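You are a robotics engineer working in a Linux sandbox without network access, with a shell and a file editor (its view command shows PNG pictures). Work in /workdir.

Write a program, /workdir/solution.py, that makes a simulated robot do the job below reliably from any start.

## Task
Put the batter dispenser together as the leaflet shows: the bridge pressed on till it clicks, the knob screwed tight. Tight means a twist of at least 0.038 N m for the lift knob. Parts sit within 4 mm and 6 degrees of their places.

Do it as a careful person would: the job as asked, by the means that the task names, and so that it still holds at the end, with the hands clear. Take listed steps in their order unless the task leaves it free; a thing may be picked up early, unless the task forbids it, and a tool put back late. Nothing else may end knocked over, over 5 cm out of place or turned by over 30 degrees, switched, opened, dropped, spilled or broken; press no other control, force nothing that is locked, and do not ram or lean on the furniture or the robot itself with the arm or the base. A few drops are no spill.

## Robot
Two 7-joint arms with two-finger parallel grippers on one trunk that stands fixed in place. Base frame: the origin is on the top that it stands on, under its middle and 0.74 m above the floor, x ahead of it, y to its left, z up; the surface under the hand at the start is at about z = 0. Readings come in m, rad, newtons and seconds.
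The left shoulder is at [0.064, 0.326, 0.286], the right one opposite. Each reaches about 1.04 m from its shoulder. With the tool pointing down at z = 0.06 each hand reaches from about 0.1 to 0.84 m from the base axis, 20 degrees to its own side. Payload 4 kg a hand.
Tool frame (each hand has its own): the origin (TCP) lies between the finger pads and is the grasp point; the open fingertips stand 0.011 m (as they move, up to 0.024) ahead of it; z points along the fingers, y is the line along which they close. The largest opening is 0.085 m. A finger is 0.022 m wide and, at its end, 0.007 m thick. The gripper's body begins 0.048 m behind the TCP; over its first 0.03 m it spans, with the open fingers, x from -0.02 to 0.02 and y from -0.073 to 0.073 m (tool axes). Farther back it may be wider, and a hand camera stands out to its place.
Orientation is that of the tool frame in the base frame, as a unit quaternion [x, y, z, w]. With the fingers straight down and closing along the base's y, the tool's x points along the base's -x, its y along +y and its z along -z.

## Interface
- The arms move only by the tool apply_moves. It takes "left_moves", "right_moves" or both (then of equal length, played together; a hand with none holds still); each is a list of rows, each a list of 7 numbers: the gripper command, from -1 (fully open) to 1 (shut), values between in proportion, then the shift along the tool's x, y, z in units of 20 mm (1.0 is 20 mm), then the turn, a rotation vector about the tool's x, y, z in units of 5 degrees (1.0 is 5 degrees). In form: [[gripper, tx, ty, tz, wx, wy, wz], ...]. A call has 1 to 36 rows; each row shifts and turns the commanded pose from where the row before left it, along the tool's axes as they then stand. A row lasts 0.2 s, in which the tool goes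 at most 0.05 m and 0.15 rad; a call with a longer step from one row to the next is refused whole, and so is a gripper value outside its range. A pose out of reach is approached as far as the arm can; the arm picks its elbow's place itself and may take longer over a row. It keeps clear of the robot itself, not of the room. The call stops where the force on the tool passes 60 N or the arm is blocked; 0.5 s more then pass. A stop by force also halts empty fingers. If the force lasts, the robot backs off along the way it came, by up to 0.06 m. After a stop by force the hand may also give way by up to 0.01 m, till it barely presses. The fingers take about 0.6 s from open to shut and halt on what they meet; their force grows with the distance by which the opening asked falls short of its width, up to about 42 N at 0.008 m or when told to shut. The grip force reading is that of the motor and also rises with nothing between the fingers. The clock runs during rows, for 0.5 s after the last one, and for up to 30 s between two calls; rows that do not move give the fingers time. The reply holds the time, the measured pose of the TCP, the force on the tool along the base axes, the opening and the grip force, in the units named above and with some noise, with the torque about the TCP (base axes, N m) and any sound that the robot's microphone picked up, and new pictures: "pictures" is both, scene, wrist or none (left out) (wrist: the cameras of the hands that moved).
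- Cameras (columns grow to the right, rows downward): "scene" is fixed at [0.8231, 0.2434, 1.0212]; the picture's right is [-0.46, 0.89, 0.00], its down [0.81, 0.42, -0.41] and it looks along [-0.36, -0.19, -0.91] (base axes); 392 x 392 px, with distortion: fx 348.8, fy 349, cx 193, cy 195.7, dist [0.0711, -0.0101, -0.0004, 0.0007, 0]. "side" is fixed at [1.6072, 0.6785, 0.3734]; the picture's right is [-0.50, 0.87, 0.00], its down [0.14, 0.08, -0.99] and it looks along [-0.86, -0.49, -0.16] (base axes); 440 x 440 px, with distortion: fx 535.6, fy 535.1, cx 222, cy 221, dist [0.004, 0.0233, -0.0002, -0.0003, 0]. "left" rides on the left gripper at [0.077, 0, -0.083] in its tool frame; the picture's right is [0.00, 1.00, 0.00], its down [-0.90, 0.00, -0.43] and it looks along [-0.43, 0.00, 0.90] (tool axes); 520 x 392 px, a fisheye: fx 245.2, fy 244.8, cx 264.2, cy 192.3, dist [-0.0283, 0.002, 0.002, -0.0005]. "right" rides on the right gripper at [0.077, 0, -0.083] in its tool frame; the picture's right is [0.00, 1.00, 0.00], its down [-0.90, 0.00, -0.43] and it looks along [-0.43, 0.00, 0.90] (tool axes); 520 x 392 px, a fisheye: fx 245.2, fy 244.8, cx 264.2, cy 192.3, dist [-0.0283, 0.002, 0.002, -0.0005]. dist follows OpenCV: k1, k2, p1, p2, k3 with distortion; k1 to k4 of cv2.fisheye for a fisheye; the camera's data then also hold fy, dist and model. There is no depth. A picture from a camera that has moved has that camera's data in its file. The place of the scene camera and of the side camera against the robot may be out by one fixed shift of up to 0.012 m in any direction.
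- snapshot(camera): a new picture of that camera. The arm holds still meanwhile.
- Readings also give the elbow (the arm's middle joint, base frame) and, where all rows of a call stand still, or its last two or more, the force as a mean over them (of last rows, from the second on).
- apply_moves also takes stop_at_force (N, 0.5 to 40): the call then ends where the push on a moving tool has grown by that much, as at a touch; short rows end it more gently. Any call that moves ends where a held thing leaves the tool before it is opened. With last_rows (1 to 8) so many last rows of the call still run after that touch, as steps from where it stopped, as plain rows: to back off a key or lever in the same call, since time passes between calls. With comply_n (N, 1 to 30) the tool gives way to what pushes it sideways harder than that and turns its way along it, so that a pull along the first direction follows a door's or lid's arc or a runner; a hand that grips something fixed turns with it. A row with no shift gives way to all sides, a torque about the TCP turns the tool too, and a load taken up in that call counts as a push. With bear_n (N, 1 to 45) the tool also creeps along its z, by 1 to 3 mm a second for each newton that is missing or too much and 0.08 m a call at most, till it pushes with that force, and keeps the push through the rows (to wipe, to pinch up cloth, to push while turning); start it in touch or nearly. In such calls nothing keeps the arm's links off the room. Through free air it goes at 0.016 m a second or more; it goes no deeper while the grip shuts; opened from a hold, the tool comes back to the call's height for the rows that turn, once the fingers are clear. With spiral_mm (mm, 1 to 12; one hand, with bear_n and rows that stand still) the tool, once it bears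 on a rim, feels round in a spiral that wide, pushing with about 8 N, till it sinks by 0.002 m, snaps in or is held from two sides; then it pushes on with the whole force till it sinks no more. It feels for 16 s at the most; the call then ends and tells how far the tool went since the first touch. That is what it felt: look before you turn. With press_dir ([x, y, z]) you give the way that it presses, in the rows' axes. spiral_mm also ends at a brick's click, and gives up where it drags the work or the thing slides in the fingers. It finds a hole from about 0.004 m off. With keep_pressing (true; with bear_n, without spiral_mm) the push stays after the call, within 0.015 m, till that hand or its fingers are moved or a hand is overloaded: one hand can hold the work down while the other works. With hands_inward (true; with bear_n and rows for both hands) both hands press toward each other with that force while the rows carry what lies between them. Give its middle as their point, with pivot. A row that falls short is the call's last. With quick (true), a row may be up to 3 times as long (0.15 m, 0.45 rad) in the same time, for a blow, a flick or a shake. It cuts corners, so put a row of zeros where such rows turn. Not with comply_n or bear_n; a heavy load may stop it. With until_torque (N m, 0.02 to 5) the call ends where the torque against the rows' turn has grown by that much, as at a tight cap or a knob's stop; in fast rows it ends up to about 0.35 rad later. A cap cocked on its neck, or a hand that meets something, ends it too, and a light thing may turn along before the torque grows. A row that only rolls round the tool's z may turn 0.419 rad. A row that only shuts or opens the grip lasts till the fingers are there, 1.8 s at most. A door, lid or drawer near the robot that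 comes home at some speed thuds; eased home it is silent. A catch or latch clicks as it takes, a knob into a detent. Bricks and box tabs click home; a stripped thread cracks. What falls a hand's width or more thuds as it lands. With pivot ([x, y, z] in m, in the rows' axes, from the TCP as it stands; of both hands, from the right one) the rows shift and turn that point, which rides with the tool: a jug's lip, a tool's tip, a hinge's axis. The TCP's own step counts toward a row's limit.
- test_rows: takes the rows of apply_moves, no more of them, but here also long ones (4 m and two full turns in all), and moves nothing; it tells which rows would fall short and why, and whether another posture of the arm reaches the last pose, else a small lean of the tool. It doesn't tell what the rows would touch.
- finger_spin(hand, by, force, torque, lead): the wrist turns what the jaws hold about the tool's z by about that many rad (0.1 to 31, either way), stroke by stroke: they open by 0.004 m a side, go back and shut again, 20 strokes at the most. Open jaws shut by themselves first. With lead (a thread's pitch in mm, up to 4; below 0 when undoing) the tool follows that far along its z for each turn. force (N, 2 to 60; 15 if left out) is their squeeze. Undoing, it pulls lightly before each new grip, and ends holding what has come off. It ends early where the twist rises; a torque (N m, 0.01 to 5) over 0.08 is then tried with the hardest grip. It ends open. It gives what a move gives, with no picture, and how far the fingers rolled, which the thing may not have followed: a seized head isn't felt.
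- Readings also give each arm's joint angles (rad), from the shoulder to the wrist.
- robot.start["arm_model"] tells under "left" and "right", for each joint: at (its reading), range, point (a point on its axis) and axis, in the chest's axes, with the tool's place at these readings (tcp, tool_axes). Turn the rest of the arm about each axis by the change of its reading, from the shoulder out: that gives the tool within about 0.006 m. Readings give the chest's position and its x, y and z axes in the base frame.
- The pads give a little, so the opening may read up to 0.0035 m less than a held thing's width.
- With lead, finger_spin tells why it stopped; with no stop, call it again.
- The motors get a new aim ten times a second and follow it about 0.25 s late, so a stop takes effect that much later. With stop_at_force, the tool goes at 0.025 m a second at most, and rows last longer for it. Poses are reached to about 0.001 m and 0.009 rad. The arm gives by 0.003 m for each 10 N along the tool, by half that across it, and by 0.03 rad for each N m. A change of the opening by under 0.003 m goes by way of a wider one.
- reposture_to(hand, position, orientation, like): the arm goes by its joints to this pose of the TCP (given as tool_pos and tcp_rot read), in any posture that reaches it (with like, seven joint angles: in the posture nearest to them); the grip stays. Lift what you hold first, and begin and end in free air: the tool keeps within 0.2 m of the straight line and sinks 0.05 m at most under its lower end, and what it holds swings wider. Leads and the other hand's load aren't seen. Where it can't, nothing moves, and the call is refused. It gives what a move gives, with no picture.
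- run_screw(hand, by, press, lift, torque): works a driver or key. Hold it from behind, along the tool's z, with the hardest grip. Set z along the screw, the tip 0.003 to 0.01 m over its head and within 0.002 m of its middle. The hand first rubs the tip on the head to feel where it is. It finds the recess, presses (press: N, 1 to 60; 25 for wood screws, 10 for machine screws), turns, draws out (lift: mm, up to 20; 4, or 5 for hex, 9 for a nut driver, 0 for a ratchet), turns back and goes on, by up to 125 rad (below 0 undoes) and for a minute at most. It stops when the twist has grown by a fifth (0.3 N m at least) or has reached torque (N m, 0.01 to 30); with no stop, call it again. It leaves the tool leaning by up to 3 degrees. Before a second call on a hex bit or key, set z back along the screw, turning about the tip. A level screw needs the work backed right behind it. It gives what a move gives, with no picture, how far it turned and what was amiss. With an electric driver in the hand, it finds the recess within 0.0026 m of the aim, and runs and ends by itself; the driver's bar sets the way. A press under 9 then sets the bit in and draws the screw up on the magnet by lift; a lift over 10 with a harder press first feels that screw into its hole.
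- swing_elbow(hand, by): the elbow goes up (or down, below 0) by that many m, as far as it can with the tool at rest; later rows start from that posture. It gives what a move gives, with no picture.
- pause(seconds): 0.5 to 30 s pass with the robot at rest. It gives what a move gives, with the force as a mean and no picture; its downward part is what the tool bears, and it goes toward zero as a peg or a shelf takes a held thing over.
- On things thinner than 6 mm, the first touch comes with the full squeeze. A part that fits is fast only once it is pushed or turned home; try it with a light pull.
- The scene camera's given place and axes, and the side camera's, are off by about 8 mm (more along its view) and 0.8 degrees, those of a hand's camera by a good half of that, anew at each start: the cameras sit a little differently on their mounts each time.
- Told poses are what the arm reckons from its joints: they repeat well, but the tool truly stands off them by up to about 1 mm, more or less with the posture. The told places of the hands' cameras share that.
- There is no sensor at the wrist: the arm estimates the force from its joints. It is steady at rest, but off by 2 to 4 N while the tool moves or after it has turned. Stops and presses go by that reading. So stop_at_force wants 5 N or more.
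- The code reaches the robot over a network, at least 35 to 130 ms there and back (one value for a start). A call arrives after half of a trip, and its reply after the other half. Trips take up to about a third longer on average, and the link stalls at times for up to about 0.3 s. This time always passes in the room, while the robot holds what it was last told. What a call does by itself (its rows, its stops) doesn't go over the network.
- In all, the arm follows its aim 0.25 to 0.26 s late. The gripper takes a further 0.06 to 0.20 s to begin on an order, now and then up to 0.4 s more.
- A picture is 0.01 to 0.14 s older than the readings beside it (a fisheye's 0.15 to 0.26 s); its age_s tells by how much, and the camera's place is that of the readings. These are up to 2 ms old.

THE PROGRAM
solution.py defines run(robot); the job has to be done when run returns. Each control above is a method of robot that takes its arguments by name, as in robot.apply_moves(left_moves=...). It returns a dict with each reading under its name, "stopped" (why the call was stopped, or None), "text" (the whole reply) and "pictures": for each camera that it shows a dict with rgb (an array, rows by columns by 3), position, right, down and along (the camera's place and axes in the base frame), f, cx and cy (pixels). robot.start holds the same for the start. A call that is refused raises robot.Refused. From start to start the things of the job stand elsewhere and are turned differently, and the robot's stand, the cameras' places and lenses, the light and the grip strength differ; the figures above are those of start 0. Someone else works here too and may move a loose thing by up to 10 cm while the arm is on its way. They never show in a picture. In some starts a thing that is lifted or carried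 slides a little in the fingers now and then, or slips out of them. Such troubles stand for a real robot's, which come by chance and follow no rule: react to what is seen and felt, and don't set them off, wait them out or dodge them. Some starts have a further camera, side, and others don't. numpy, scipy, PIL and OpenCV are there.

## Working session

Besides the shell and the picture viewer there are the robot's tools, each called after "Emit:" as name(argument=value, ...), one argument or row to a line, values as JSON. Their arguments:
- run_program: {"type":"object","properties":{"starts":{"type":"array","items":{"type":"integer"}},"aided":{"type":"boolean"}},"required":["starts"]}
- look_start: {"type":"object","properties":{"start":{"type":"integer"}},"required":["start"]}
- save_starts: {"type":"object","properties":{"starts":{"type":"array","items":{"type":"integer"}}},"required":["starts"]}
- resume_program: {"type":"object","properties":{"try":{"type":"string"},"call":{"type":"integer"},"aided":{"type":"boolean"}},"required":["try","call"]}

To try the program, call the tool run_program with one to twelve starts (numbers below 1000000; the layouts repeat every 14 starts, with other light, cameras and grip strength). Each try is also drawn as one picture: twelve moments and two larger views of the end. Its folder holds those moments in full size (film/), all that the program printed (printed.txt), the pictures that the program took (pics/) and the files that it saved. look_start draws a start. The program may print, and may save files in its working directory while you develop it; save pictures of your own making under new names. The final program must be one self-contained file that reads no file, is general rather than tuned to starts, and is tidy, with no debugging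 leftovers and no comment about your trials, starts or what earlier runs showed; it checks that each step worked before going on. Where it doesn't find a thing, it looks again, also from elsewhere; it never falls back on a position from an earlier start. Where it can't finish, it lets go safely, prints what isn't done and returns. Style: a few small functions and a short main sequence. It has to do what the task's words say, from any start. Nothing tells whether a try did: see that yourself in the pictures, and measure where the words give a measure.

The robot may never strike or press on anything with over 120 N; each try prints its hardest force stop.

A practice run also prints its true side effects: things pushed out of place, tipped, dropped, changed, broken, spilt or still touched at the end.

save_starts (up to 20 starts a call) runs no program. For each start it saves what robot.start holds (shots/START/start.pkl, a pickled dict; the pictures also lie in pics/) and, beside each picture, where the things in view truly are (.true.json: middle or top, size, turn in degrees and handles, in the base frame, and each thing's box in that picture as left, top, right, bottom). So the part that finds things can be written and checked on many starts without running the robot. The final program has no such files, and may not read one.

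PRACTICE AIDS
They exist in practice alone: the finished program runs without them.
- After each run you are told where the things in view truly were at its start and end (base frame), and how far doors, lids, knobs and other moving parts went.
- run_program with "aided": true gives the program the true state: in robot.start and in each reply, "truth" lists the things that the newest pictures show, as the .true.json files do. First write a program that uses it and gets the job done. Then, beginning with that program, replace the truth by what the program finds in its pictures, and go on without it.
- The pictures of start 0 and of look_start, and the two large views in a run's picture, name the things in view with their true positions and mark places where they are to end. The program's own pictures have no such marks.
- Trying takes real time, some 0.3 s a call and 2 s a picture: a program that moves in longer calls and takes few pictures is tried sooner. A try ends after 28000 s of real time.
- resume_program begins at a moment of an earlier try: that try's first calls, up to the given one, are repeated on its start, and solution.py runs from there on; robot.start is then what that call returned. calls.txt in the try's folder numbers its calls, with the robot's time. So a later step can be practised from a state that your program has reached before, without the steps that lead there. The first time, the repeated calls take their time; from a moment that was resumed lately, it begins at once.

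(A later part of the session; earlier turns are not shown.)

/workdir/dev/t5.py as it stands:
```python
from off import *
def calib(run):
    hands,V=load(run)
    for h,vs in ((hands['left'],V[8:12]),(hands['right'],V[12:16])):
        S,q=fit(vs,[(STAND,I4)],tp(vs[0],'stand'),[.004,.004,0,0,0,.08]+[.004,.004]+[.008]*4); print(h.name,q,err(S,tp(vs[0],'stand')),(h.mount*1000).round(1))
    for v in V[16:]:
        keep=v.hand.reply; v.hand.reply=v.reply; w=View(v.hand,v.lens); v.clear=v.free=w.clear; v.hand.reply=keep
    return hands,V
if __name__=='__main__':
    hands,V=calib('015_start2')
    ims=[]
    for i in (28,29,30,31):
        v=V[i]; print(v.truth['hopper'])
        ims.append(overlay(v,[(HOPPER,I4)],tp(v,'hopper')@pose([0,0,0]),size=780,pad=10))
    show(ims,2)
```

```bash
cd /workdir/dev; cat p2.py; cat tail.py; cat build.sh; cat off.py
```

```text
# ------------------------------------------------------------------ vision

def sample(image, pixels, outside=0.0):
    pixels = pixels.astype(np.float32)
    return cv2.remap(image, pixels[..., 0], pixels[..., 1], cv2.INTER_LINEAR, borderValue=(outside,) * 3)


def chroma(image):
    return image / (image.sum(-1, keepdims=True) + 1e-3) - 1 / 3


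class View:
    """One picture of a hand camera, with a mask of the pixels that the hand does not cover."""

    def __init__(self, hand, picture):
        self.hand, self.lens, self.tool = hand, picture, hand.pose
        axes = np.array([picture["right"], picture["down"], picture["along"]]).T
        self.told = pose(picture["position"], Rotation.from_matrix(axes).as_rotvec())
        self.image = cv2.GaussianBlur(picture["rgb"].astype(np.float32), (0, 0), 0.7)
        rows, columns = np.indices(self.image.shape[:2])
        self.clear = np.uint8((np.hypot(columns - picture["cx"], rows - picture["cy"]) < 0.98 * picture["f"]))
        self.clear[:3] = self.clear[-3:] = 0
        self.grain = 2 + 2 * np.median(norm(np.diff(self.image, axis=1), axis=2)[self.clear[:, 1:] > 0])
        y = hand.read("grip_width") / 2
        for side in (-1, 1):
            for corners in ([(y, 0.024), (y + 0.008, 0.024), (y, -0.020), (y + 0.016, -0.020)],
                            [(y, -0.016), (y + 0.022, -0.012), (0.005, -0.055), (0.075, -0.055)],
                            [(0, -0.045), (0.075, -0.055), (0, -0.080), (0.075, -0.080)]):
                points = [(x * (0.012 if z > -0.03 else 0.022), side * v, z) for v, z in corners for x in (-1, 1)]
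                self.clear = self.without(carry(self.tool, np.array(points)), self.clear)
        self.free = self.clear        # less what the hand holds

    def camera(self, change=np.zeros(6)):
        mount = self.hand.mount + change
        return self.told @ pose(mount[:3], mount[3:])

    def project(self, points, camera=None):
        camera = self.camera() if camera is None else camera
        p = (points - camera[:3, 3]) @ camera[:3, :3]
        angle = np.arctan2(np.hypot(p[..., 0], p[..., 1]), p[..., 2])
        radius = angle * np.polyval([*self.lens["dist"][::-1], 1], angle ** 2)
        return unit(p[..., :2]) * radius[..., None] * [self.lens["f"], self.lens["fy"]] + [self.lens["cx"], self.lens["cy"]]

    def without(self, points, mask):
        """The mask less what a body with these corner points covers."""
        hull = cv2.convexHull(np.int32(self.project(points).round()))
        return cv2.polylines(cv2.fillConvexPoly(mask.copy(), hull, 0), [hull], True, 0, 3)

    def slopes(self, pixels, normals, offsets):
        """How steeply the colour changes across each edge sample, at these offsets from it."""
        spots = pixels[:, None] + offsets[:, None] * normals[:, None]
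        step = 0.5 * normals[:, None]
        return norm(sample(self.image, spots + step) - sample(self.image, spots - step), axis=2) / self.grain


def ground(middle, half, step):
    return np.stack(np.meshgrid(*(c + np.arange(-half, half + step / 2, step) for c in middle[:2]), [0.0], indexing="ij"), -1)[:, :, 0]


def top_view(views, grid):
    """For each view: the chroma at the grid's points, and how well the view shows them."""
    colours, weights = [], []
    for view in views:
        pixels, sight = view.project(grid), view.camera()[:3, 3] - grid
        colours.append(chroma(sample(view.image, pixels)))
        weights.append(sample(view.clear, pixels) * np.maximum(sight[..., 2], 0) / norm(sight, axis=-1) ** 2)
    return np.array(colours), np.array(weights)


def bare_colour(views):
    """The chroma of the table: the commonest tint in front of the robot that is not grey."""
    colours, weights = top_view(views, ground([0.3, 0], 0.25, 0.01))
    tints = colours[(weights > 0) & (norm(colours, axis=-1) > 0.04)]
    return np.median(tints[unit(tints) @ unit(np.median(tints, axis=0)) > 0.9], axis=0)


def cover(views, grid, table):
    """For each view: how unlike the bare table the grid's points look (0 to 1), and the weight of that."""
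    colours, weights = top_view(views, grid)
    return np.clip(1.8 - 2.5 * colours @ table / (table @ table), 0, 1), weights


def outlines(part, rest, views, table, middle, half, count):
    """The poses at which the outline of the part, so resting, best matches what covers the table, best first."""
    step = 0.004
    points = carry(rest, part.edges()[:, 0])
    rest = pose(-points.mean(0) * [1, 1, 0] * (lean(rest) > 0)) @ rest
    grid = ground(middle, half + 0.12, step) + Z * np.median(points[:, 2])
    covered, weights = cover(views, grid, table)
    covered = np.float32(((covered * weights).sum(0) + 0.05) / (weights.sum(0) + 0.1))
    patch = ground([0, 0], 0.152, step)
    yaws = np.arange(0, 2 * np.pi, np.pi / 24 if has_heading(part, rest) else 7)
    scores = []
    for yaw in yaws:
        inside = np.float32(part.hides(spin(yaw) @ rest, patch))
        blurred, wider = (cv2.dilate(inside, cv2.getStructuringElement(cv2.MORPH_ELLIPSE, (n, n)))
                          for n in ((3, 7) if part.thin else (5, 13)))
        around = wider - blurred
        scores.append(cv2.filter2D(covered, -1, inside / inside.sum() - (3 if part.thin else 1) * around / around.sum()))
    best, choice = np.max(scores, 0), np.argmax(scores, 0)
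    best[abs(grid - middle)[..., :2].max(-1) > half] = -1
    found = []
    for _ in range(count):
        cell = np.unravel_index(best.argmax(), best.shape)
        found.append((best[cell], pose(grid[cell] * [1, 1, 0], Z * yaws[choice[cell]]) @ rest))
        best[norm(grid - grid[cell], axis=-1) < 0.05] = -1
    return found


def has_heading(part, T):
    """Whether a turn about the vertical changes how the part looks."""
    return len(part.spins) < 3 or abs(T[2, 2]) < 0.8


def trace(view, layers, T, spread, mask):
    """The visible edge samples of layered parts at pose T: pixels, normals, and the pixel shift per unknown."""
    camera, rows = view.camera(), []
    for part, place in layers[::-1]:
        eye = carry(inv(T @ place), camera[:3, 3])
        edges = part.edges(eye)
        points = carry(place, edges[:, 0])
        shown = part.shows(edges, eye) & (sample(mask, view.project(carry(T, points))[None])[0] > 0)
        rows.append(np.stack([points, points + 1e-4 * edges[:, 1] @ place[:3, :3].T], 1)[shown])
        mask = view.without(carry(T, points), mask)
    points = np.concatenate(rows)
    pixels, ahead = np.moveaxis(view.project(carry(T, points)), 1, 0)
    normals = unit(ahead - pixels)[:, ::-1] * [1, -1]
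    shifts = [view.project(carry(T @ pose(d[:3], d[3:6]), points[:, 0]), view.camera(d[6:])) - pixels
              for d in 1e-3 * np.diag(spread)[spread > 0]]
    return pixels, normals, 1e3 * np.einsum("knj,nj->nk", shifts, normals)


def fit(views, layers, T, spread, carried=False):
    """Moves a pose till the parts' edges lie on those of the pictures.

    spread tells how far off it may be: its shift and turn, then (to calibrate) those of the camera.
    A carried pose is one in the tool frame. Gives the pose and the share of edges that were found.
    """
    attitude = pose(rotation=turn(T))
    T, layers = pose(T[:3, 3]), [(part, attitude @ place) for part, place in layers]
    spread = np.pad(np.array(spread, float), (0, 12 - len(spread)))
    total, random = np.zeros(np.count_nonzero(spread)), np.random.default_rng(0)
    for stage, reach in enumerate((16, 8, 2.5, 2, 1.5, 1.5)):
        offsets = np.arange(-reach, reach + 0.1, 0.5)
        slopes, shifts = [], []
        for view in views:
            pixels, normals, shift = trace(view, layers, view.tool @ T if carried else T, spread,
                                           view.clear if carried else view.free)
            if len(pixels):
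                slopes.append(view.slopes(pixels, normals, offsets))
                shifts.append(shift)
        if sum(map(len, slopes)) < 12:
            return T @ attitude, 0.0
        slopes, shifts = np.concatenate(slopes), np.concatenate(shifts)
        if stage < 2:
            step = best_trial(slopes, shifts, total, 0.3 ** stage, random)
        else:
            step, share = least_squares(slopes, shifts, total, offsets)
        total += step
        change = np.zeros(12)
        change[spread > 0] = step * spread[spread > 0]
        T = T @ pose(change[:3], change[3:6])
        views[0].hand.mount += change[6:]
    return T @ attitude, share


def best_trial(slopes, shifts, total, width, random):
    """The step, out of ever narrower random draws, that puts the most edge under the samples."""
    strength = np.float32(slopes ** 2 / (slopes ** 2 + 4))
    best, scatter = np.zeros(len(total)), width * np.eye(len(total))
    for blur in (2.5, 1.5, 1):
        soft = cv2.GaussianBlur(strength, (0, 1), blur)
        trials = best + np.r_[[0 * best], random.normal(size=(1500, len(best))) @ scatter]
        columns = np.clip(2 * trials @ shifts.T + slopes.shape[1] / 2, 0, slopes.shape[1] - 1).astype(int)
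        merit = soft[np.arange(len(soft)), columns].mean(1) - 0.004 * ((total + trials) ** 2).sum(1)
        ranked = trials[np.argsort(-merit)]
        best, scatter = ranked[0], np.linalg.cholesky(np.cov(ranked[:60].T) + 1e-6 * np.eye(len(best))).T
    return best


def least_squares(slopes, shifts, total, offsets):
    """The step that draws each sample to its nearest edge, and the share of samples that lie on one."""
    before, here, after = slopes[:, :-2], slopes[:, 1:-1], slopes[:, 2:]
    places = offsets[1:-1] + 0.25 * (before - after) / np.minimum(before - 2 * here + after, -1e-6)
    weights = ((here >= before) & (here > after)) * np.clip(here - 0.7, 0, 2) / 2 / (1 + (2.5 * places / offsets[-1]) ** 2)
    nearest = np.arange(len(slopes)), weights.argmax(1)
    weight, place = weights[nearest], places[nearest]
    step = np.linalg.solve(shifts.T @ (shifts * weight[:, None]) + np.eye(len(total)), shifts.T @ (weight * place) - total)
    return step, float(np.mean(weight > 0.1))


# ======== development only ========
import pickle, time, collections
CLOCK = collections.Counter(last=time.time())
np.set_printoptions(precision=4, suppress=True, linewidth=170)
TRACE = []; DROP = []; DROPS = {}; LOG = []; TRUE = {}; TAG = ['']
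NAMES = dict(stand='stand', cup='cup', bracket='hoop', hopper='hopper', rod='rod', spring='spring', bridge='bridge', knob='knob', block='block', leaflet='leaflet', pot='pot')
def _truth(r):
    for t in r.get('truth') or []:
        n = NAMES.get(t['name'].split()[-1])
        if n: TRUE[n] = t
def true_pose(n):
    t = TRUE[n]
    return pose([*t['centre'][:2], t['foot_top_z'][0]], Z * np.radians(t['yaw'])) @ pose(Y * dict(stand=-.015, hoop=-.0175).get(n, 0))
import builtins
_out = open('dev.txt', 'w')
def say(*a): builtins.print(*a, file=_out, flush=True)
class Spy:
    def __init__(s, robot): s._r = robot; s.start = robot.start; s.Refused = robot.Refused; _truth(robot.start); s.last = None; s.n = 0
    def __getattr__(s, k):
        f = getattr(s._r, k)
        def call(**kw):
            t0 = time.time(); CLOCK['cpu'] += t0 - CLOCK['last']
            try: r = f(**kw)
            except s._r.Refused as e:
                say('   REFUSED', k, TAG[0], str(e)[:150], {a: np.round(b, 2) for a, b in kw.items() if a in ('position', 'like')}, s.last[kw.get('hand', 'left') + '_joint angles']); raise
            if k in ('apply_moves', 'reposture_to') and DROP:
                DROP[0] -= 1
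                if DROP[0] == 0:
                    key = DROP[1] + '_moves'; DROP.clear(); s.n += 2
                    s._r.apply_moves(**{key: [[-1, 0, 0, 0, 0, 0, 0]]}); r = s._r.apply_moves(**{key: [[1, 0, 0, 0, 0, 0, 0]]}); say('   INJECTED DROP', r[key[:-5] + 'tool_pos'])
            TRACE.append((s.n + 1, k, kw, {a: b for a, b in r.items() if a != 'pictures'}))
            s.n += 1; _truth(r); CLOCK['last'] = time.time(); kind = k + ' ' + ' '.join(a for a in kw if a in ('stop_at_force', 'bear_n')); CLOCK[kind] += time.time() - t0; CLOCK[kind + ' n'] += 1
            if k == 'snapshot' and kw['camera'] != 'scene':
                LOG.append((TAG[0], kw['camera'], r['pictures'][kw['camera']], {a: b for a, b in s.last.items() if a not in ('pictures', 'text')}, dict(TRUE)))
            elif k != 'snapshot':
                s.last = r
                extra = [l for l in r['text'].split('\n') if not l.startswith(('left_', 'right_', 'chest', 't:', 'left joints', 'right joints', 'stops so far', 'hardest press'))]
                if extra: say('   #%d %.0fs' % (s.n, r['t']), k, TAG[0], ' | '.join(extra)[:230])
            return r
        return call
def _err(T, part):
    n = part.name
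    if n not in TRUE: return '?'
    if TRUE[n].get('tilt', 0) > 10:
        return 'ERR%s lean %.0f/%s' % ((1000 * (carry(T, Z * part.edges()[:, 0, 2].max() / 2) - TRUE[n]['centre'])).round(0), np.degrees(lean(T)), TRUE[n]['tilt'])
    U = true_pose(n); a = np.degrees(heading(T) - heading(U)); m = 360 / len(part.spins)
    h = (TRUE[n]['foot_top_z'][1] - TRUE[n]['foot_top_z'][0]) / 2 * (part not in (STAND, HOOP, BLOCK))
    d = 1000 * (carry(T, Z * h) - carry(U, Z * h))
    return 'err(%.1f %.1f %.1f%s) tilt %.1f/%s' % (*d, ' %.1fd' % ((a + m / 2) % m - m / 2) if m > 100 else '', np.degrees(np.arccos(min(1, T[2, 2]))), TRUE[n].get('tilt'))
def note(tag, part, *a):
    TAG[0] = tag + ' ' + part.name
    if tag == 'plan':
        c = min(a[0], key=lambda c: c[0]); say('\nplan', part.name, c[1].name, 'cost %.1f tilt %.0f' % (c[0], np.degrees(np.arccos(-.99999 * c[2][2, 2]))))
    elif isinstance(a[0], Hand):
        h = a[0]; t = TRUE.get(part.name, {})
        if tag == 'gripped' and DROPS.get(part.name): DROP[:] = [DROPS[part.name].pop(0), h.name]
        say('%s %s #%d %.0fs' % (tag, part.name, SPY[0].n, h.reply['t']), h.name[0], h.read('tool_pos'), 'F', h.read('force'), 'M %.3f' % h.read('wrist_torque')[2], 'w', h.read('grip_width'), h.read('grasp_force'), 'true', t.get('centre'), t.get('foot_top_z'), t.get('yaw'), t.get('tilt'), *(('off', (1000 * (h.pose - a[1])[:3, 3]).round(1)) if len(a) > 1 else ()))
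    else:
        say('%s %s #%d v%d' % (tag, part.name, SPY[0].n, len(LOG) - 1), '%.2f' % a[1], _err(a[0], part), *(('d', (1000 * (a[2][:3, 3] - Z * .012)).round(1), np.degrees(turn(a[2])).round(1)) if len(a) > 2 else ()))
        NOTES.append((tag, part.name, len(LOG) - 1, a))
NOTES = []; SPY = []
PARTS = {p.name: p for p in (STAND, BLOCK, CUP, HOOP, HOPPER, ROD, SPRING, BRIDGE, KNOB)}
STATES = {}; STOP = None; _mount = mount
def print(*a): say('PRINT', *a); builtins.print(*a)
_recover = recover
def recover(bench, part):
    say('   truth', TRUE.get(part.name)); _recover(bench, part); say('   truth', TRUE.get(part.name))
def mount(bench, part):
    STATES[part.name] = dict(call=SPY[0].n, at={p.name: T for p, T in bench.at.items()}, riders={b.name: {p.name: T for p, T in r.items()} for b, r in bench.riders.items()},
        table=bench.table, clutter=np.array(bench.clutter.data), hands=[(h.mount.copy(), h.parked, h.command, h.room, h.depth) for h in bench.hands])
    say('== %s from call %d' % (part.name, SPY[0].n))
    if part.name == STOP: raise SystemError('dev stop')
    return _mount(bench, part)
def restore(robot, run_, name):
    st = pickle.load(open('/workdir/runs/%s/states.pkl' % run_, 'rb'))[name]; robot.n = st['call']
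    bench = Bench(robot); bench.at = {PARTS[n]: T for n, T in st['at'].items()}; bench.table = st['table']; bench.clutter = cKDTree(st['clutter'])
    bench.riders = {PARTS[b]: {PARTS[n]: T for n, T in r.items()} for b, r in st['riders'].items()}
    for h, s in zip(bench.hands, st['hands']): h.mount, h.parked, h.command, h.room, h.depth = (*s, 1.0)[:5]
    return bench
def resume(robot, run_, name):
    bench = restore(robot, run_, name)
    for part in ORDER[ORDER.index(PARTS[name]):]: mount(bench, part)
    square_up(bench)
    for hand in bench.hands: hand.park()
_run = run
def run(robot):
    SPY.append(Spy(robot))
    try: resume(SPY[0], *RESUME) if RESUME else _run(SPY[0])
    except Exception as e:
        import traceback; say(traceback.format_exc()[-1200:]); say({n: (t['centre'], t['foot_top_z'], t['yaw'], t.get('tilt')) for n, t in TRUE.items()})
    finally:
        say('END #%d %.0fs cpu %.0f' % (SPY[0].n, SPY[0].last['t'], CLOCK['cpu']))
        for n, o in (('log', LOG), ('notes', NOTES), ('states', STATES), ('trace', TRACE)): pickle.dump(o, open(n + '.pkl', 'wb'))
cd /workdir/dev && cat p1.py p2.py p3.py tail.py > ../solution.py && echo "RESUME = ${1:-None}; ${2:-pass}" >> ../solution.py && python -B -c "import ast;ast.parse(open('../solution.py').read())"
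"""offline helpers"""
import sys,pickle,glob,time,os
import numpy as np
src=''.join(open('/workdir/dev/'+f).read() for f in ('p1.py','p2.py','p3.py') if os.path.exists('/workdir/dev/'+f))
open('/tmp/sol_mod.py','w').write(src); sys.path.insert(0,'/tmp'); sys.dont_write_bytecode=True
from sol_mod import *
np.set_printoptions(precision=4,suppress=True,linewidth=170)
class _R: start={}
def load(run):
    log=pickle.load(open(glob.glob(f'/workdir/runs/{run}/log.pkl')[0],'rb'))
    hands={n:Hand(_R,n) for n in('left','right')}; V=[]
    for l in log:
        h=hands[l[1]]; h.reply=l[3]; v=View(h,l[2]); v.tag=l[0]; v.reply=l[3]; v.truth=l[4]; v.extra=l[5:] ; V.append(v)
    return hands,V
def tp(v,n):
    t=v.truth[n]
    return pose([*t['centre'][:2],t['foot_top_z'][0]],Z*np.radians(t['yaw']))@pose(Y*dict(stand=-.015,hoop=-.0175).get(n,0))
def err(T,U,part=None):
    a=np.degrees(heading(T)-heading(U)); m=360/(len(part.spins) if part else 1)
    return '(%.1f %.1f %.1f %s)'%(*(1000*(T-U)[:3,3]),'%.1fd'%((a+m/2)%m-m/2) if m>100 else '')
def overlay(v,layers,T,scale=3,pad=25,mask=None,size=None):
    px,n,_=trace(v,layers,T,np.r_[1e-3,np.zeros(11)],v.clear if mask is None else mask)
    im=(255*(v.lens['rgb']/255)**.75).astype(np.uint8)
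    if not len(px): px=np.array([[260,200.]])
    lo=np.maximum(px.min(0)-pad,0).astype(int); hi=(px.max(0)+pad).astype(int)
    if size:
        c=(lo+hi)//2; r=max(hi-lo)//2; lo=c-r; hi=c+r; scale=size/(2*r)
    M=np.array([[scale,0,(.5-lo[0])*scale-.5],[0,scale,(.5-lo[1])*scale-.5]])
    im=cv2.warpAffine(im,M,(size,size) if size else tuple(int(k) for k in (hi-lo)*scale),flags=cv2.INTER_CUBIC)
    for u in px@M[:,:2].T+M[:,2]: cv2.circle(im,(int(u[0]*16),int(u[1]*16)),18,(0,255,0),-1,cv2.LINE_AA,4)
    return im
def show(ims,c=4,f='/tmp/m1.png'):
    h=max(i.shape[0] for i in ims); w=max(i.shape[1] for i in ims)
    ims=[np.pad(i,((0,h-i.shape[0]),(0,w-i.shape[1]),(0,0))) for i in ims]
    while len(ims)%c: ims.append(ims[0]*0)
    cv2.imwrite(f,np.vstack([np.hstack(ims[i:i+c]) for i in range(0,len(ims),c)])[...,::-1])
I4=np.eye(4)
import sol_mod
sol_mod.note=lambda *a:None
PARTS = {p.name: p for p in (STAND, BLOCK, CUP, HOOP, HOPPER, ROD, SPRING, BRIDGE, KNOB)}
def state(run,name):
    st = pickle.load(open('/workdir/runs/%s/states.pkl' % run, 'rb'))[name]
    b = Bench(_R); b.at = {PARTS[n]: T for n, T in st['at'].items()}; b.table = st['table']; b.clutter = cKDTree(st['clutter'])
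    b.riders = {PARTS[k]: {PARTS[n]: T for n, T in r.items()} for k, r in st['riders'].items()}
    for h, s in zip(b.hands, st['hands']): h.mount, h.parked, h.command, h.room, h.depth = (*s, 1.0)[:5]
    return b
```

```bash
cd /workdir/dev; sed -n 1,330p p3.py
```

```text
# ------------------------------------------------------------------- bench

class Bench:
    """The two hands, and what is known about the things on the table."""

    def __init__(self, robot):
        self.hands = [Hand(robot, "left"), Hand(robot, "right")]
        self.at = {}
        self.riders = {STAND: {}, BLOCK: {part: pose(place) for part, place in ON_BLOCK.items()}}
        self.missing = {}             # things to be looked for, and about where they were last
        self.fallen = set()
        self.setbacks = 0
        self.random = np.random.default_rng(0)
        self.table = self.clutter = None

    def other(self, hand):
        return self.hands[hand is self.hands[0]]

    def holder(self):
        return next((hand for hand in self.hands if hand.load), None)

    def carrier(self, part):
        return next((base for base, riders in self.riders.items() if part in riders), part)

    def forget(self, part):
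        for places in (self.at, self.missing, *self.riders.values()):
            places.pop(part, None)

    def where(self, part):
        base = self.carrier(part)
        return self.at[base] @ self.riders.get(base, {}).get(part, pose())

    def layers(self, thing):
        return [(thing, pose()), *self.riders.get(thing, {}).items()]

    def points(self, *without):
        """Points on the trunk and on the things that have been found; the mounted rod is never in the way."""
        return np.concatenate([TRUNK, *(carry(T @ place, part.edges()[:, 0]) for thing, T in self.at.items()
                                        for part, place in self.layers(thing)
                                        if part not in without and (thing, part) != (STAND, ROD))])

    def search(self, thing, views, middle=(0.45, 0, 0), half=0.6):
        """The best match of a thing within a square of the table, and the share of its edges that were found."""
        starts = [(score - 0.2 * (lean(rest) > 3), T) for rest in (thing.rests if thing in self.fallen else [pose()])
                  for score, T in outlines(thing, rest, views, self.table, middle, half, 5)]
        starts += [(score, T @ alias) for score, T in starts for alias in thing.aliases]
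        fits = [(score, *fit(views, self.layers(thing), T, leeway(thing, T, 0.008))) for score, T in starts]
        return max(fits, key=lambda f: 0.5 * f[0] + f[2])[1:]

    def search_near(self, part, views, guesses):
        """The best match of a part that may lie askew on other things, near one of some poses."""
        shakes = self.random.normal(size=(8, 6)) * [0.016, 0.016, 0.004, 0.06, 0.06, 0.15] * (np.arange(8) > 0)[:, None]
        starts = [pose(shake[:3]) @ T @ pose(rotation=shake[3:]) for T in guesses for shake in shakes]
        return max((fit(views, self.layers(part), T, [0.008, 0.008, 0.004, 0.06, 0.06, 0.15 * has_heading(part, T)])
                    for T in starts), key=lambda f: f[1])

    def locate(self, thing, views):
        """Updates a thing's pose from close views, also if it has been moved; gives how far it went."""
        before = self.at[thing]
        T, share = fit(views, self.layers(thing), before, leeway(thing, before, 0.003))
        if share < 0.85:
            T, share = clearly_better((T, share), self.search(thing, views, before[:3, 3], 0.14))
        note("locate", thing, T, share)
        if share < 0.55:
            self.missing[thing] = before
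            raise Trouble(f"the {thing.name} is not where it was")
        self.at[thing] = T
        return norm((T - before)[:3, 3]) + 0.1 * norm((T - before)[:3, 2])

    def survey(self):
        """Pictures of the whole table, with both arms parked afterwards."""
        views = []
        for hand in self.hands:
            hand.rise(0.32)
            for yaw, tilt in ((2.1, 0), (0, 0), (0, 0.7), (-1.6, 0.3)):
                hand.swing(tool([0.38 + 0.1 * tilt, (0.22 + 0.12 * tilt) * hand.side, 0.5], yaw * hand.side, tilt))
                views.append(hand.look())
            hand.park()
        self.table = bare_colour(views)
        return views

    def calibrate(self, hand):
        """Finds how the hand's camera truly sits, from views of the stand with the wrist turned four ways."""
        for _ in range(3):
            middle = carry(self.at[STAND], np.array([0, 0.015, 0.30]))
            azimuth, views = np.arctan2(*(middle - hand.shoulder)[1::-1]), []
            for angle in (-2.4, -0.8, 0.8, 2.4):
                hand.swing(hand.within_reach(tool(middle, azimuth + angle * hand.side)))
                views.append(hand.look())
            hand.mount[:] = 0
            T, share = fit(views, self.layers(STAND), self.at[STAND], [0.004, 0.004, 0, 0, 0, 0.08, 0.004, 0.004] + [0.008] * 4)
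            note("calibrate", STAND, T, share)
            if share > 0.8:
                self.at[STAND] = T
                hand.park()
                return views
            hand.mount[:] = 0
            self.at[STAND] = self.search(STAND, views[-2:])[0]
        raise Trouble("the stand was not seen well enough")

    def take_stock(self, views, things):
        """Finds the things in the views, and notes as clutter whatever else hides the table."""
        for thing in things:
            self.at[thing], share = self.search(thing, views)
            note("stock", thing, self.at[thing], share)
            if share < 0.65:
                self.missing[thing] = self.at[thing]
        grid = ground([0.45, 0], 0.8, 0.01)
        covered, weights = cover(views, grid, self.table)
        bare = ((covered < 0.5) & (weights > 0)).any(0)
        beyond = grid[0, bare[abs(grid[:, 0, 0] - 0.15) < 0.2].mean(0) < 0.3, 1]
        for hand in self.hands:
            hand.room = max(hand.room, min(abs(beyond[beyond * hand.side > 0.33]), default=0.8) - 0.095)
            hand.depth = max(grid[bare.mean(1) > 0.15, 0, 0], default=0.6) - 0.085
        cells = grid[~bare]
        cells = cells[cKDTree(self.points()[:, :2]).query(cells[:, :2])[0] > 0.035]
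        self.clutter = cKDTree(np.concatenate([cells + Z * z for z in np.arange(0.02, 0.27, 0.04)]))

    def efforts(self, hand, part, paths):
        """For each path of tool poses: how hard it is on the arm, and how close the hand comes to things."""
        body, known, costs = gripper(part.width + 0.02), cKDTree(self.points(part)), []
        margin = np.minimum(2 * body[:, 3] - 0.015, 0.03)
        for path in paths:
            cost = 1000 * ((carry(path[0], body[:, :3])[:, 2] < body[:, 3]).any() or path[0][2, 2] > 0.1)
            cost = cost or hand.strain(path[0]) + hand.strain(path[-1]) + 20 * (1 + path[0][2, 2])
            for T in path if cost < 100 else ():
                for tree, weight in ((known, 3), (self.clutter, 0.5)):
                    gaps = tree.query(carry(T, body[:, :3]), distance_upper_bound=0.1)[0] - body[:, 3]
                    cost += weight * (np.clip(1 - gaps / margin, 0, 2) ** 3).sum()
            costs.append(cost if cost < 100 else cost + 1000)
        return np.array(costs) + self.random.uniform(0, 4 * self.setbacks, len(costs))

    def easiest(self, hand, part, poses, hold, rise, back=0.0):
        """Among these poses of the part, the one that suits the hand best, with its cost."""
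        costs = self.efforts(hand, part, [[T @ hold, *(backed(lifted(T @ hold, rise * f), back * f) for f in (0.3, 0.6, 1)),
                                           lifted(T @ hold, rise)] for T in poses])
        return costs.min(), poses[costs.argmin()]

    def seat(self, hand, part, hold):
        return self.easiest(hand, part, part.alike(lifted(self.at[STAND], part.seat)), hold, max(0.06, 0.2 - part.seat))

    def rod_holds(self, hand):
        """The paths to a level grip on the rod between bridge and knob, each with its cost, best first."""
        x, y = self.where(ROD)[:2, 3]
        poses = [pads([x, y, 0.207], yaw, np.pi / 2) for yaw in ROUND]
        paths = [[lifted(backed(T, 0.10), 0.06), backed(T, 0.06), T] for T in poses]
        other_arm = cKDTree(self.other(hand).limbs(tool([x, y, 0.25], 0)))
        gaps = np.array([other_arm.query(np.concatenate([hand.limbs(T) for T in path]))[0].min() for path in paths])
        costs = self.efforts(hand, ROD, paths) + 2000 * np.maximum(0.16 - gaps, 0)
        return sorted(zip(costs, paths), key=lambda choice: choice[0])

    def spots(self, part, rest):
        """Poses of the part, so resting, on a clear place that both hands reach."""
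        cells = ground([0.35, 0], 0.25, 0.01).reshape(-1, 3)
        room = cKDTree(np.r_[self.points(part), self.clutter.data][:, :2]).query(cells[:, :2])[0]
        spot = pose(cells[np.argmax(np.minimum(room, 0.12) - 0.1 * norm(cells - [0.32, 0, 0], axis=1))])
        return [spot @ spin(yaw) @ rest @ spin(angle) for yaw in ROUND for angle in part.spins[::12]]

    def plan(self, part, spots=None):
        """The best way to take the part to its seat, or to one of some spots: cost, hand, hold and the part's pose."""
        choices, place, screwing = [], self.where(part), part is KNOB and not spots
        for hand in self.hands:
            extra = hand.parked + (max(0, self.rod_holds(self.other(hand))[0][0] - 20) if screwing else 0)
            for hold in part.holds(place)[:1 if screwing else None]:
                cost, T = self.easiest(hand, part, part.alike(place), hold, part.pull, 0.08)
                cost += (self.easiest(hand, part, spots, hold, 0.08) if spots else self.seat(hand, part, hold))[0]
                choices.append((cost + extra, hand, hold, T))
        note("plan", part, choices)
        return min(choices, key=lambda choice: choice[0])


def clearly_better(first, second, margin=0.05):
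    """Of two fits, the second only if it explains the pictures clearly better."""
    return second if second[1] > first[1] + margin else first


def leeway(thing, T, shift):
    """How far off the pose of a thing on the table may be."""
    return [shift, shift, 0.004 * (thing is HOPPER), 0, 0, 20 * shift * has_heading(thing, T)]


# ----------------------------------------------------------------- looking

def flanking_views(hand, T, height=0.32):
    """Two pictures from either side of a tool pose."""
    ahead = unit(T[:3, 0] * [1, 1, 0])
    first, second = (hand.within_reach(pose(side * np.cross(Z, ahead) - 0.03 * ahead + 0.01 * Z) @ T) for side in (-0.06, 0.06))
    hand.travel(first, height)
    views = [hand.look()]
    hand.move(second)
    return views + [hand.look()]


def overhead_views(bench, T):
    """Two pictures from above a place, by an empty hand that reaches it."""
    hand = min(bench.hands, key=lambda hand: norm(T[:2, 3] - hand.shoulder[:2]) + 0.25 * hand.parked)
    bench.other(hand).park()
    hand.rise(0.32)
    hand.grip(0.085)
    azimuth = np.arctan2(*(T[:3, 3] - hand.shoulder)[1::-1])
    return flanking_views(hand, tool([*T[:2, 3], 0.31], azimuth + 0.5 * bench.random.normal() * bool(bench.setbacks)))


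def in_hand(hand, views):
    """Corrects the hold by what the views show; the held part is then masked out of them."""
    middle = pose(0.012 * Z)
    layers = [(hand.load, inv(hand.hold @ middle))]
    roll = 0.08 if len(hand.load.spins) < 3 else 0.005
    steady, sunk, askew = (fit(views, layers, middle, [x, 0.001, z, 0.005, tilt, turned], carried=True) for x, z, tilt, turned
                           in ((0.001, 0.0003, 0.008, 0.005), (0.001, 0.004, 0.008, roll), (0.004, 0.003, 0.08, roll)))
    T, share = clearly_better(clearly_better(steady, sunk), askew, 0.12)
    hand.hold = inv(T @ layers[0][1])
    note("in hand", hand.load, views[-1].tool @ inv(hand.hold), share, T)
    for view in views:
        view.free = view.without(carry(view.tool @ inv(hand.hold), hand.load.edges()[:, 0]), view.clear)


def refine(bench, views, part, spread, shape=None):
    """Refits a part that is on the stand; gives the share of its edges that were found."""
    T, share = fit(views, [(shape or part, pose())], bench.where(part), spread)
    note("refine", part, T, share)
    if share > 0.5:
        bench.riders[STAND][part] = inv(bench.at[STAND]) @ T
    return share


def on_seat(bench, thing, T):
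    off = inv(lifted(bench.at[STAND], thing.seat)) @ T
    return thing in ORDER and norm(off[:3, 3]) < 0.006 and lean(off) < 0.08


def find(bench, thing, placed=False):
    """Looks where a thing has got to: on its seat, under where it was last, and then all over the table."""
    last = bench.missing[thing]
    views = overhead_views(bench, last)
    seats = thing.alike(lifted(bench.at[STAND], thing.seat)) if thing in ORDER and norm((last - bench.at[STAND])[:2, 3]) < 0.12 else []
    T, share = last, 0
    if seats:
        seats = [min(seats, key=lambda U: norm(turn(inv(last) @ U)))]
        T, share = fit(views, bench.layers(thing), seats[0], [0.001, 0.001, 0.002, 0.012, 0.012, 0.02 * has_heading(thing, pose())])
        note("seat", thing, T, share)
    if share < (0.62 if placed else 0.8):
        bench.fallen.add(thing)
        far = bench.search(thing, views, last[:3, 3], 0.2)
        note("far", thing, *far)
        below = [pose([*last[:2, 3], z], Z * heading(last)) for z in (0, 0.012, 0.026)]
        near = bench.search_near(thing, views, [far[0], *seats, *below])
        note("near", thing, *near)
        T, share = clearly_better(clearly_better((T, share), far), near)
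    if share < 0.62:
        T, share = bench.search(thing, views + bench.survey())
        note("anywhere", thing, T, share)
    if share < 0.55:
        raise Trouble(f"the {thing.name} was not found")
    bench.forget(thing)
    if on_seat(bench, thing, T) and (placed or thing in (HOOP, HOPPER, ROD, SPRING)):
        bench.riders[STAND][thing] = inv(bench.at[STAND]) @ T
    else:
        bench.at[thing] = T


# ---------------------------------------------------------------- handling

def approach(bench, part, spots):
    """Brings an open hand round the part, looking at it on the way; gives the hand."""
    thing = bench.carrier(part)
    for _ in range(4):
        hand, hold, T = bench.plan(part, spots)[1:]
        bench.other(hand).park()
        hand.grip(0.085)
        hand.travel(backed(T @ hold, 0.10))
        for back in (0.10, 0.05):
            hand.move(backed(T @ hold, back), stop_at_force=10)
            if bench.locate(thing, [hand.look()]) > 0.025:
                break
            T = min(part.alike(bench.where(part)), key=lambda U: norm(turn(inv(T) @ U)))
        else:
            hand.grip(part.width + 0.025)
            if not hand.move(T @ hold, 0.005, stop_at_force=7) or norm((hand.pose - T @ hold)[:3, 3]) < 0.002:
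                hand.settle(T @ hold)
                hand.hold = hold
                return hand
            bench.setbacks += 1
        hand.move(backed(hand.pose, 0.05))
    raise Trouble(f"the hand did not get to the {part.name}")


def fetch(bench, part, spots=None):
    """Picks the part up and lifts it clear; gives the hand that holds it."""
    hand = approach(bench, part, spots)
    width = hand.grip(0)
    note("gripped", part, hand)
    bench.forget(part)
    if abs(width - part.width) > 0.0035:
        raise Trouble(f"the fingers missed the {part.name}")
    hand.load, hand.said = part, ""
    hand.move(lifted(hand.pose, part.pull), 0.01)
    hand.move(hand.within_reach(backed(hand.pose, 0.06)))
    return hand


def centred(goal, T, height=0.0):
    """The goal, moved level onto the point at this height on the axis of T."""
    return pose((carry(T, Z * height) - goal[:3, 3]) * [1, 1, 0]) @ goal


def lower(hand, target):
    """Goes down to just under the target or till it touches; gives the height that is left."""
    if hand.pose[2, 3] < target[2, 3] + 0.05 or not hand.move(lifted(target, 0.045), 0.005, stop_at_force=6):
        hand.move(lifted(target, -0.003), 0.0015, stop_at_force=5)
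    return hand.pose[2, 3] - target[2, 3]


def set_down(hand, goal, slack):
    """Lowers the held part to within slack of the goal, trying a little to each side wherever it is stopped."""
    across = hand.pose[:3, 1]
    nudges = [pose(0.0015 * (x * np.cross(Z, across) + y * across))
              for x, y in ((0, 0), (1, 0), (-1, 0), (0, 1), (0, -1), (2, 0), (-2, 0))]
    tries, least = [goal], np.inf
    while tries:
        goal = tries.pop(0)
        hand.move(lifted(goal @ hand.hold, hand.pose[2, 3] - (goal @ hand.hold)[2, 3]))
        left = lower(hand, goal @ hand.hold)
        note("down" if left < slack else "stuck", hand.load, hand, goal @ hand.hold)
        if left < slack:
            return goal
        if left < least - 0.004:
            tries, least = [nudge @ goal for nudge in nudges], left
```

```bash
cd /workdir/dev; sed -n 330,800p p3.py
```

```text
            tries, least = [nudge @ goal for nudge in nudges], left
        hand.move(lifted(hand.pose, 0.005))
    raise Trouble(f"the {hand.load.name} does not go in")


def press(hand, force):
    """Presses the held part down, feeling round a little for the way in."""
    hand.play([pose()] * 8, bear_n=force, spiral_mm=2.5, press_dir=(-hand.pose[2, :3]).tolist())
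    note("pressed", hand.load, hand)


def let_go(hand):
    hand.load = None
    hand.grip(float(hand.read("grip_width")) + 0.02)
    hand.move(lifted(hand.pose, 0.06), 0.01)


def put_down(bench, hand, spots):
    """Sets the held part on the table in whichever of these poses is easiest."""
    part = hand.load
    spot = bench.easiest(hand, part, spots, hand.hold, 0.08)[1]
    hand.travel(lifted(spot @ hand.hold, 0.05), 0.31 + abs(hand.hold[2, 3]))
    lower(hand, spot @ hand.hold)
    note("put", part, hand, spot @ hand.hold)
    let_go(hand)
    bench.at[part] = spot


def arrange(bench, part):
    """Sets the part down afresh, a step more upright each time, till a hand can take it to its seat."""
    for _ in range(3):
        tipped = lean(bench.where(part))
        if (tipped < 0.7 or part in (HOPPER, ROD)) and bench.plan(part)[0] < 100:
            return
        spots = bench.spots(part, [rest for rest in part.rests if rest is part.rests[0] or lean(rest) < tipped - 0.7][-1])
        put_down(bench, fetch(bench, part, spots), spots)


# ---------------------------------------------------------------- mounting

def aim(bench, hand):
    """Carries the held part to above its place; gives its pose when mounted, and views of that place."""
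    part = hand.load
    clear = 0.255 if ROD in bench.riders[STAND] else 0.2
    for _ in range(3):
        goal = bench.seat(hand, part, hand.hold)[1]
        if part is KNOB:
            goal = goal @ spin(hand.side * hand.posture(goal @ hand.hold)[6] + 2.5)
        hover, height, before = lifted(goal, clear - part.seat) @ hand.hold, 0.31 + hand.hold[2, 3], bench.at[STAND]
        if hover[2, 2] > -0.5:  # the camera of a level hand cannot see the stand below it
            hand.travel(hand.within_reach(hover), height)
            in_hand(hand, [hand.look()])
            return goal, []
        views = flanking_views(hand, hover, height)
        in_hand(hand, views)
        if bench.locate(STAND, views) < 0.02:
            return bench.at[STAND] @ inv(before) @ goal, views
    raise Trouble("the stand does not stay in place")


def over_tip(bench, hand, goal, views):
    """Brings the held part just over the rod's tip; gives its pose when it stands on the tip."""
    if refine(bench, views, ROD, [0.0003, 0.0003, 0.0005, 0.012, 0.012], TIP) < 0.5:
        raise Trouble("the rod's tip was not seen")
    start = lifted(centred(goal, bench.where(ROD), 0.176), 0.233 - goal[2, 3])
    hand.move(lifted(start, 0.012) @ hand.hold)
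    hand.settle(lifted(start, 0.008) @ hand.hold)
    return start


def snap_on(hand):
    for force in (12, 16, 20):
        if "snap" not in hand.said:
            press(hand, force)
    if "snap" not in hand.said:
        raise Trouble("the bridge did not click")


def steady_rod(bench, helper):
    """Takes the rod in a level grip above the bridge, so that it cannot turn."""
    helper.grip(0.05)
    far, near, T = bench.rod_holds(helper)[0][1]
    helper.swing(far)
    helper.move(near, stop_at_force=10)
    refine(bench, [helper.look()], BRIDGE, [0.001, 0.001, 0.0005, 0, 0, 0.01])
    T = centred(T @ pose(0.012 * Z), bench.where(BRIDGE), 0.027) @ pose(-0.012 * Z)
    helper.grip(0.03)
    helper.move(T, 0.005, stop_at_force=8)
    helper.settle(T)
    width = helper.grip(0)
    note("gripped", ROD, helper)
    if abs(width - ROD.width) > 0.003:
        raise Trouble("the second hand missed the rod")


def start_thread(hand):
    """Turns the knob under light pressure till a light pull shows that it is on the thread."""
    for attempt in range(3):
        if attempt:
            hand.play([spin(-0.25)] * 20)
            press(hand, 9)
        hand.play([spin(0.25)] * 20, bear_n=6)
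        note("rolled", KNOB, hand)
        down = hand.pose
        hand.play([pose()] * 8, bear_n=6, press_dir=[0, 0, -1])
        note("pulled", KNOB, hand)
        caught = hand.pose[2, 3] < down[2, 3] + 0.008
        hand.play([pose()] * 10, bear_n=3)
        if caught:
            return
    raise Trouble("the thread did not catch")


def spin_until(hand, torque, angle):
    """Screws on by at most this angle; tells whether the twist rose to the torque."""
    hand.call("finger_spin", hand=hand.name, by=angle, force=15, torque=torque, lead=1.0)
    note("spun", KNOB, hand)
    return "twist" in hand.reply["text"]


def tighten(hand, helper):
    """Runs the knob down and makes it tight, with the rod pressed into its seat so that it does not turn along."""
    if any(spin_until(hand, 0.03, 20) for _ in range(6)):
        for force in (5, 8, 10):
            helper.play([pose()] * 8, bear_n=force, press_dir=(-helper.pose[2, :3]).tolist(), keep_pressing=True)
            if spin_until(hand, 0.06, 0.5):
                return
    raise Failure("the knob did not get tight")


def screw(bench, hand):
    """Screws the knob, which rests on the rod's tip, tight while the other hand holds the rod."""
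    helper = bench.other(hand)
    try:
        steady_rod(bench, helper)
        start_thread(hand)
        hand.load = None
        bench.riders[STAND][KNOB] = pose(Z * KNOB.seat)
        tighten(hand, helper)
    finally:
        if helper.pose[2, 3] < 0.3:
            helper.grip(0.03)
            helper.move(backed(helper.pose, 0.06))
            helper.move(lifted(backed(helper.pose, 0.04), 0.06))
        helper.park()


def insert(bench, hand):
    """Puts the held part in its place, lets go and looks whether it sits there."""
    part = hand.load
    goal, views = aim(bench, hand)
    if part in (HOPPER, ROD, BRIDGE):
        base = HOOP if part is HOPPER else HOPPER
        refine(bench, views, base, [0.001, 0.001, 0.001, 0.005, 0.005, 0.01 * (base is HOOP)])
        goal = centred(goal, bench.where(base), {HOPPER: 0, ROD: 0.02, BRIDGE: 0.12}[part])
    if part is KNOB:
        lower(hand, lifted(over_tip(bench, hand, goal, views), -0.003) @ hand.hold)
        note("on tip", KNOB, hand)
        screw(bench, hand)
    elif part is SPRING:
        threaded = set_down(hand, lifted(over_tip(bench, hand, goal, views), -0.025), 0.004)
        lower(hand, lifted(centred(goal, threaded), 0.013) @ hand.hold)
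    elif part is BRIDGE:
        set_down(hand, lifted(over_tip(bench, hand, goal, views), -0.025), 0.004)
        set_down(hand, goal, 0.012)
        snap_on(hand)
    else:
        set_down(hand, goal, 0.0025 if part is CUP else 0.006)
    let_go(hand)
    if part is not KNOB:
        bench.missing[part] = goal
        find(bench, part, placed=True)


def draw_clear(bench):
    """Opens the hands that carry nothing, and lifts both clear."""
    for hand in bench.hands:
        if not hand.parked and not hand.load:
            let_go(hand)
        hand.rise(0.32)


def recover(bench, part):
    """Makes ready for another try: notes a part that has left the fingers as missing, or at times takes a new grip."""
    bench.setbacks += 1
    bench.missing.pop(STAND, None)
    if not bench.holder() and part not in (*bench.at, *bench.missing) and bench.carrier(part) is part:
        hand = min(bench.hands, key=lambda hand: hand.parked)
        bench.missing[part] = hand.pose @ inv(hand.hold)
    draw_clear(bench)
    if bench.holder() and bench.setbacks % 2 == 0 and part is not ROD:
        put_down(bench, bench.holder(), bench.spots(part, pose()))


def mount(bench, part):
    """Takes a part to its place, starting over where a step fails."""
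    bench.setbacks = 0
    for attempt in range(10):
        try:
            if attempt:
                recover(bench, part)
            for thing in list(bench.missing):
                find(bench, thing)
            if part not in bench.riders[STAND]:
                if not bench.holder():
                    arrange(bench, part)
                    fetch(bench, part)
                insert(bench, bench.holder())
            if part in bench.riders[STAND]:
                return
        except Trouble as trouble:
            print(f"Trying again: {trouble}.")
    raise Failure(f"the {part.name} could not be mounted")


def square_up(bench):
    """Turns the bridge, and the hopper with it, square with the stand again if the screwing has turned them."""
    for _ in range(4):
        views = overhead_views(bench, bench.at[STAND])
        refine(bench, views, BRIDGE, [0.001, 0.001, 0.0005, 0, 0, 0.05])
        bench.locate(STAND, views)
        refine(bench, views, BRIDGE, [0.001, 0.001, 0.0005, 0, 0, 0.05])
        skew = (heading(bench.riders[STAND][BRIDGE]) + np.pi / 2) % np.pi - np.pi / 2
        say("skew", np.degrees(skew), TRUE.get("bridge"), TRUE.get("stand"))
        if abs(skew) < np.radians(2.5):
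            return
        hold = pads([-0.038, 0, 0.0105 + overhang(0.3)], 0, 0.3)
        _, T, hand = min(((*bench.easiest(hand, BRIDGE, BRIDGE.alike(bench.where(BRIDGE)), hold, 0.1), hand)
                          for hand in bench.hands), key=lambda choice: choice[0] + choice[2].parked)
        bench.other(hand).park()
        hand.grip(0.035)
        hand.travel(lifted(T @ hold, 0.02))
        hand.move(T @ hold, 0.005, stop_at_force=6)
        hand.grip(0.016)
        hand.move(hand.pose @ inv(hold) @ spin(-skew) @ hold, 0.001, stop_at_force=10)
        let_go(hand)
    raise Failure("the bridge does not sit square")


def give_up(bench, reason):
    """Tells what is not done, and sets down what is held."""
    left = [part.name for part in ORDER if part not in bench.riders[STAND]]
    print(f"Not done: {reason}. Not mounted: {', '.join(left) or 'nothing'}.")
    draw_clear(bench)
    hand = bench.holder()
    if hand:
        put_down(bench, hand, bench.spots(hand.load, pose()))


def run(robot):
    bench = Bench(robot)
    try:
        views = bench.survey()
        bench.at[STAND] = bench.search(STAND, views)[0]
        for hand in bench.hands:
            views += bench.calibrate(hand)
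        bench.take_stock(views, (BLOCK, CUP, HOOP, HOPPER, BRIDGE))
        for part in ORDER:
            mount(bench, part)
        square_up(bench)
    except (Trouble, Failure, robot.Refused) as reason:
        with suppress(Trouble, robot.Refused):
            give_up(bench, reason)
    for hand in bench.hands:
        with suppress(Trouble, robot.Refused):
            hand.park()
```

```bash
cd /workdir; ls; ls runs | tail -15; ls runs/027_start28 | head -30; ls dev; cat dev/dq; cat dev/t4.py; cat dev/t13.py
```

```text
dev
pics
runs
shots
solution.py
start0
019_start15
020_start15
021_start27
022_start2
023_start15
024_start15
025_start23
025_start27
026_start27
027_start28
027_start31
027_start33
027_start34
027_start36
027_start40
calls.txt
dev.txt
film
film.png
log.pkl
notes.pkl
pics
printed.txt
solution.py
states.pkl
trace.pkl
base.py
build.sh
collect.py
dims.py
dims2.py
dims3.py
dims4.py
dims5.py
dims6.py
dq
dv
exp1.py
exp2.py
exp3.py
exp4.py
exp5.py
exp6.py
exp_head.py
kin.py
lm.py
m1.py
m2.py
m3.py
m4.py
mont.py
off.py
p1.bak
p1.py
p2.bak
p2.py
p3.bak
p3.py
sub.py
t1.py
t10.py
t11.py
t12.py
t13.py
t14.py
t15.py
t16.py
t17.py
t18.py
t19.py
t2.py
t20.py
t21.py
t22.py
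t23.py
t24.py
t3.py
t4.py
t5.py
t6.py
t7.py
t8.py
t9.py
tail.py
vis0.py
#!/bin/sh
/workdir/dev/dv $1 ${2:-175} | grep -v -e '^stock' -e '^calib' -e TOUCH -e '^refine' -e '   truth' -e '^locate .* 0\.[789]' -e 'out of reach, appr'
from off import *
import t5
mounts=pickle.load(open('/tmp/mounts.pkl','rb'))
import json
def truth(s):
    T={}
    for f in glob.glob(f'/workdir/shots/{s}/pics/*.true.json'):
        for t in json.load(open(f))['things']: T[{'bracket':'hoop'}.get(t['name'].split()[-1],t['name'].split()[-1])]=t
    return T
for s in [int(a) for a in sys.argv[1:]] or (0,1,2,3,5,7,9,10,11,12):
    t0=time.time(); hands,V=load(f'014_start{s}'); sv=V[:14]
    for h in hands.values(): h.mount=mounts[s,h.name]
    b=Bench(type('R',(),dict(start={}))); b.table=bare_colour(sv[:6])
    for p in (STAND,BLOCK,CUP,HOOP,HOPPER,BRIDGE): b.at[p]=tp(sv[-1],p.name)
    b.take_stock(sv,()); out=f'{s:2d} room %.2f %.2f %.2f'%(b.hands[0].room,b.hands[1].room,b.hands[0].depth)
    for p in (CUP,HOOP,HOPPER,ROD,SPRING,BRIDGE,KNOB):
        c,h,H,T=b.plan(p); G=b.seat(h,p,H)
        out+=' | %s %s t%.0f %.0f/%.0f'%(p.name,h.name[0],np.degrees(np.arccos(-.99999*H[2,2])),c-G[0],G[0])
        b.forget(p); b.riders[STAND][p]=lifted(I4,p.seat)
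    for g in b.hands:
        c,(_,_,T)=b.rod_holds(g)[0]; out+=' | help %s %.0f %.0f'%(g.name[0],c,np.degrees(np.arctan2(*T[1::-1,2])))
    print(out,flush=True)
from off import *
from off import _R
run=sys.argv[1]; tr=pickle.load(open(f'/workdir/runs/{run}/trace.pkl','rb'))
for n,k,kw,r in tr:
    if k in('snapshot','pause'): continue
    side=kw.get('hand') or ('left' if 'left_moves' in kw else 'right'); h=Hand(_R,side); h.reply=r
    if len(sys.argv)>2 and not int(sys.argv[2])<=n<=int(sys.argv[3]): continue
    if len(sys.argv)==2 and abs(h.read('elbow')[1])<.355: continue
    print(n,k[:9],side[0],h.read('tool_pos').round(2),'q',h.read('joint angles').round(2),'elbow',h.read('elbow').round(3),*(('\n      to',np.round(kw['position'],2),'like',np.round(kw['like'],2),'z',Rotation.from_quat(kw['orientation']).as_matrix()[:,2].round(2)) if 'like' in kw else ()))
```

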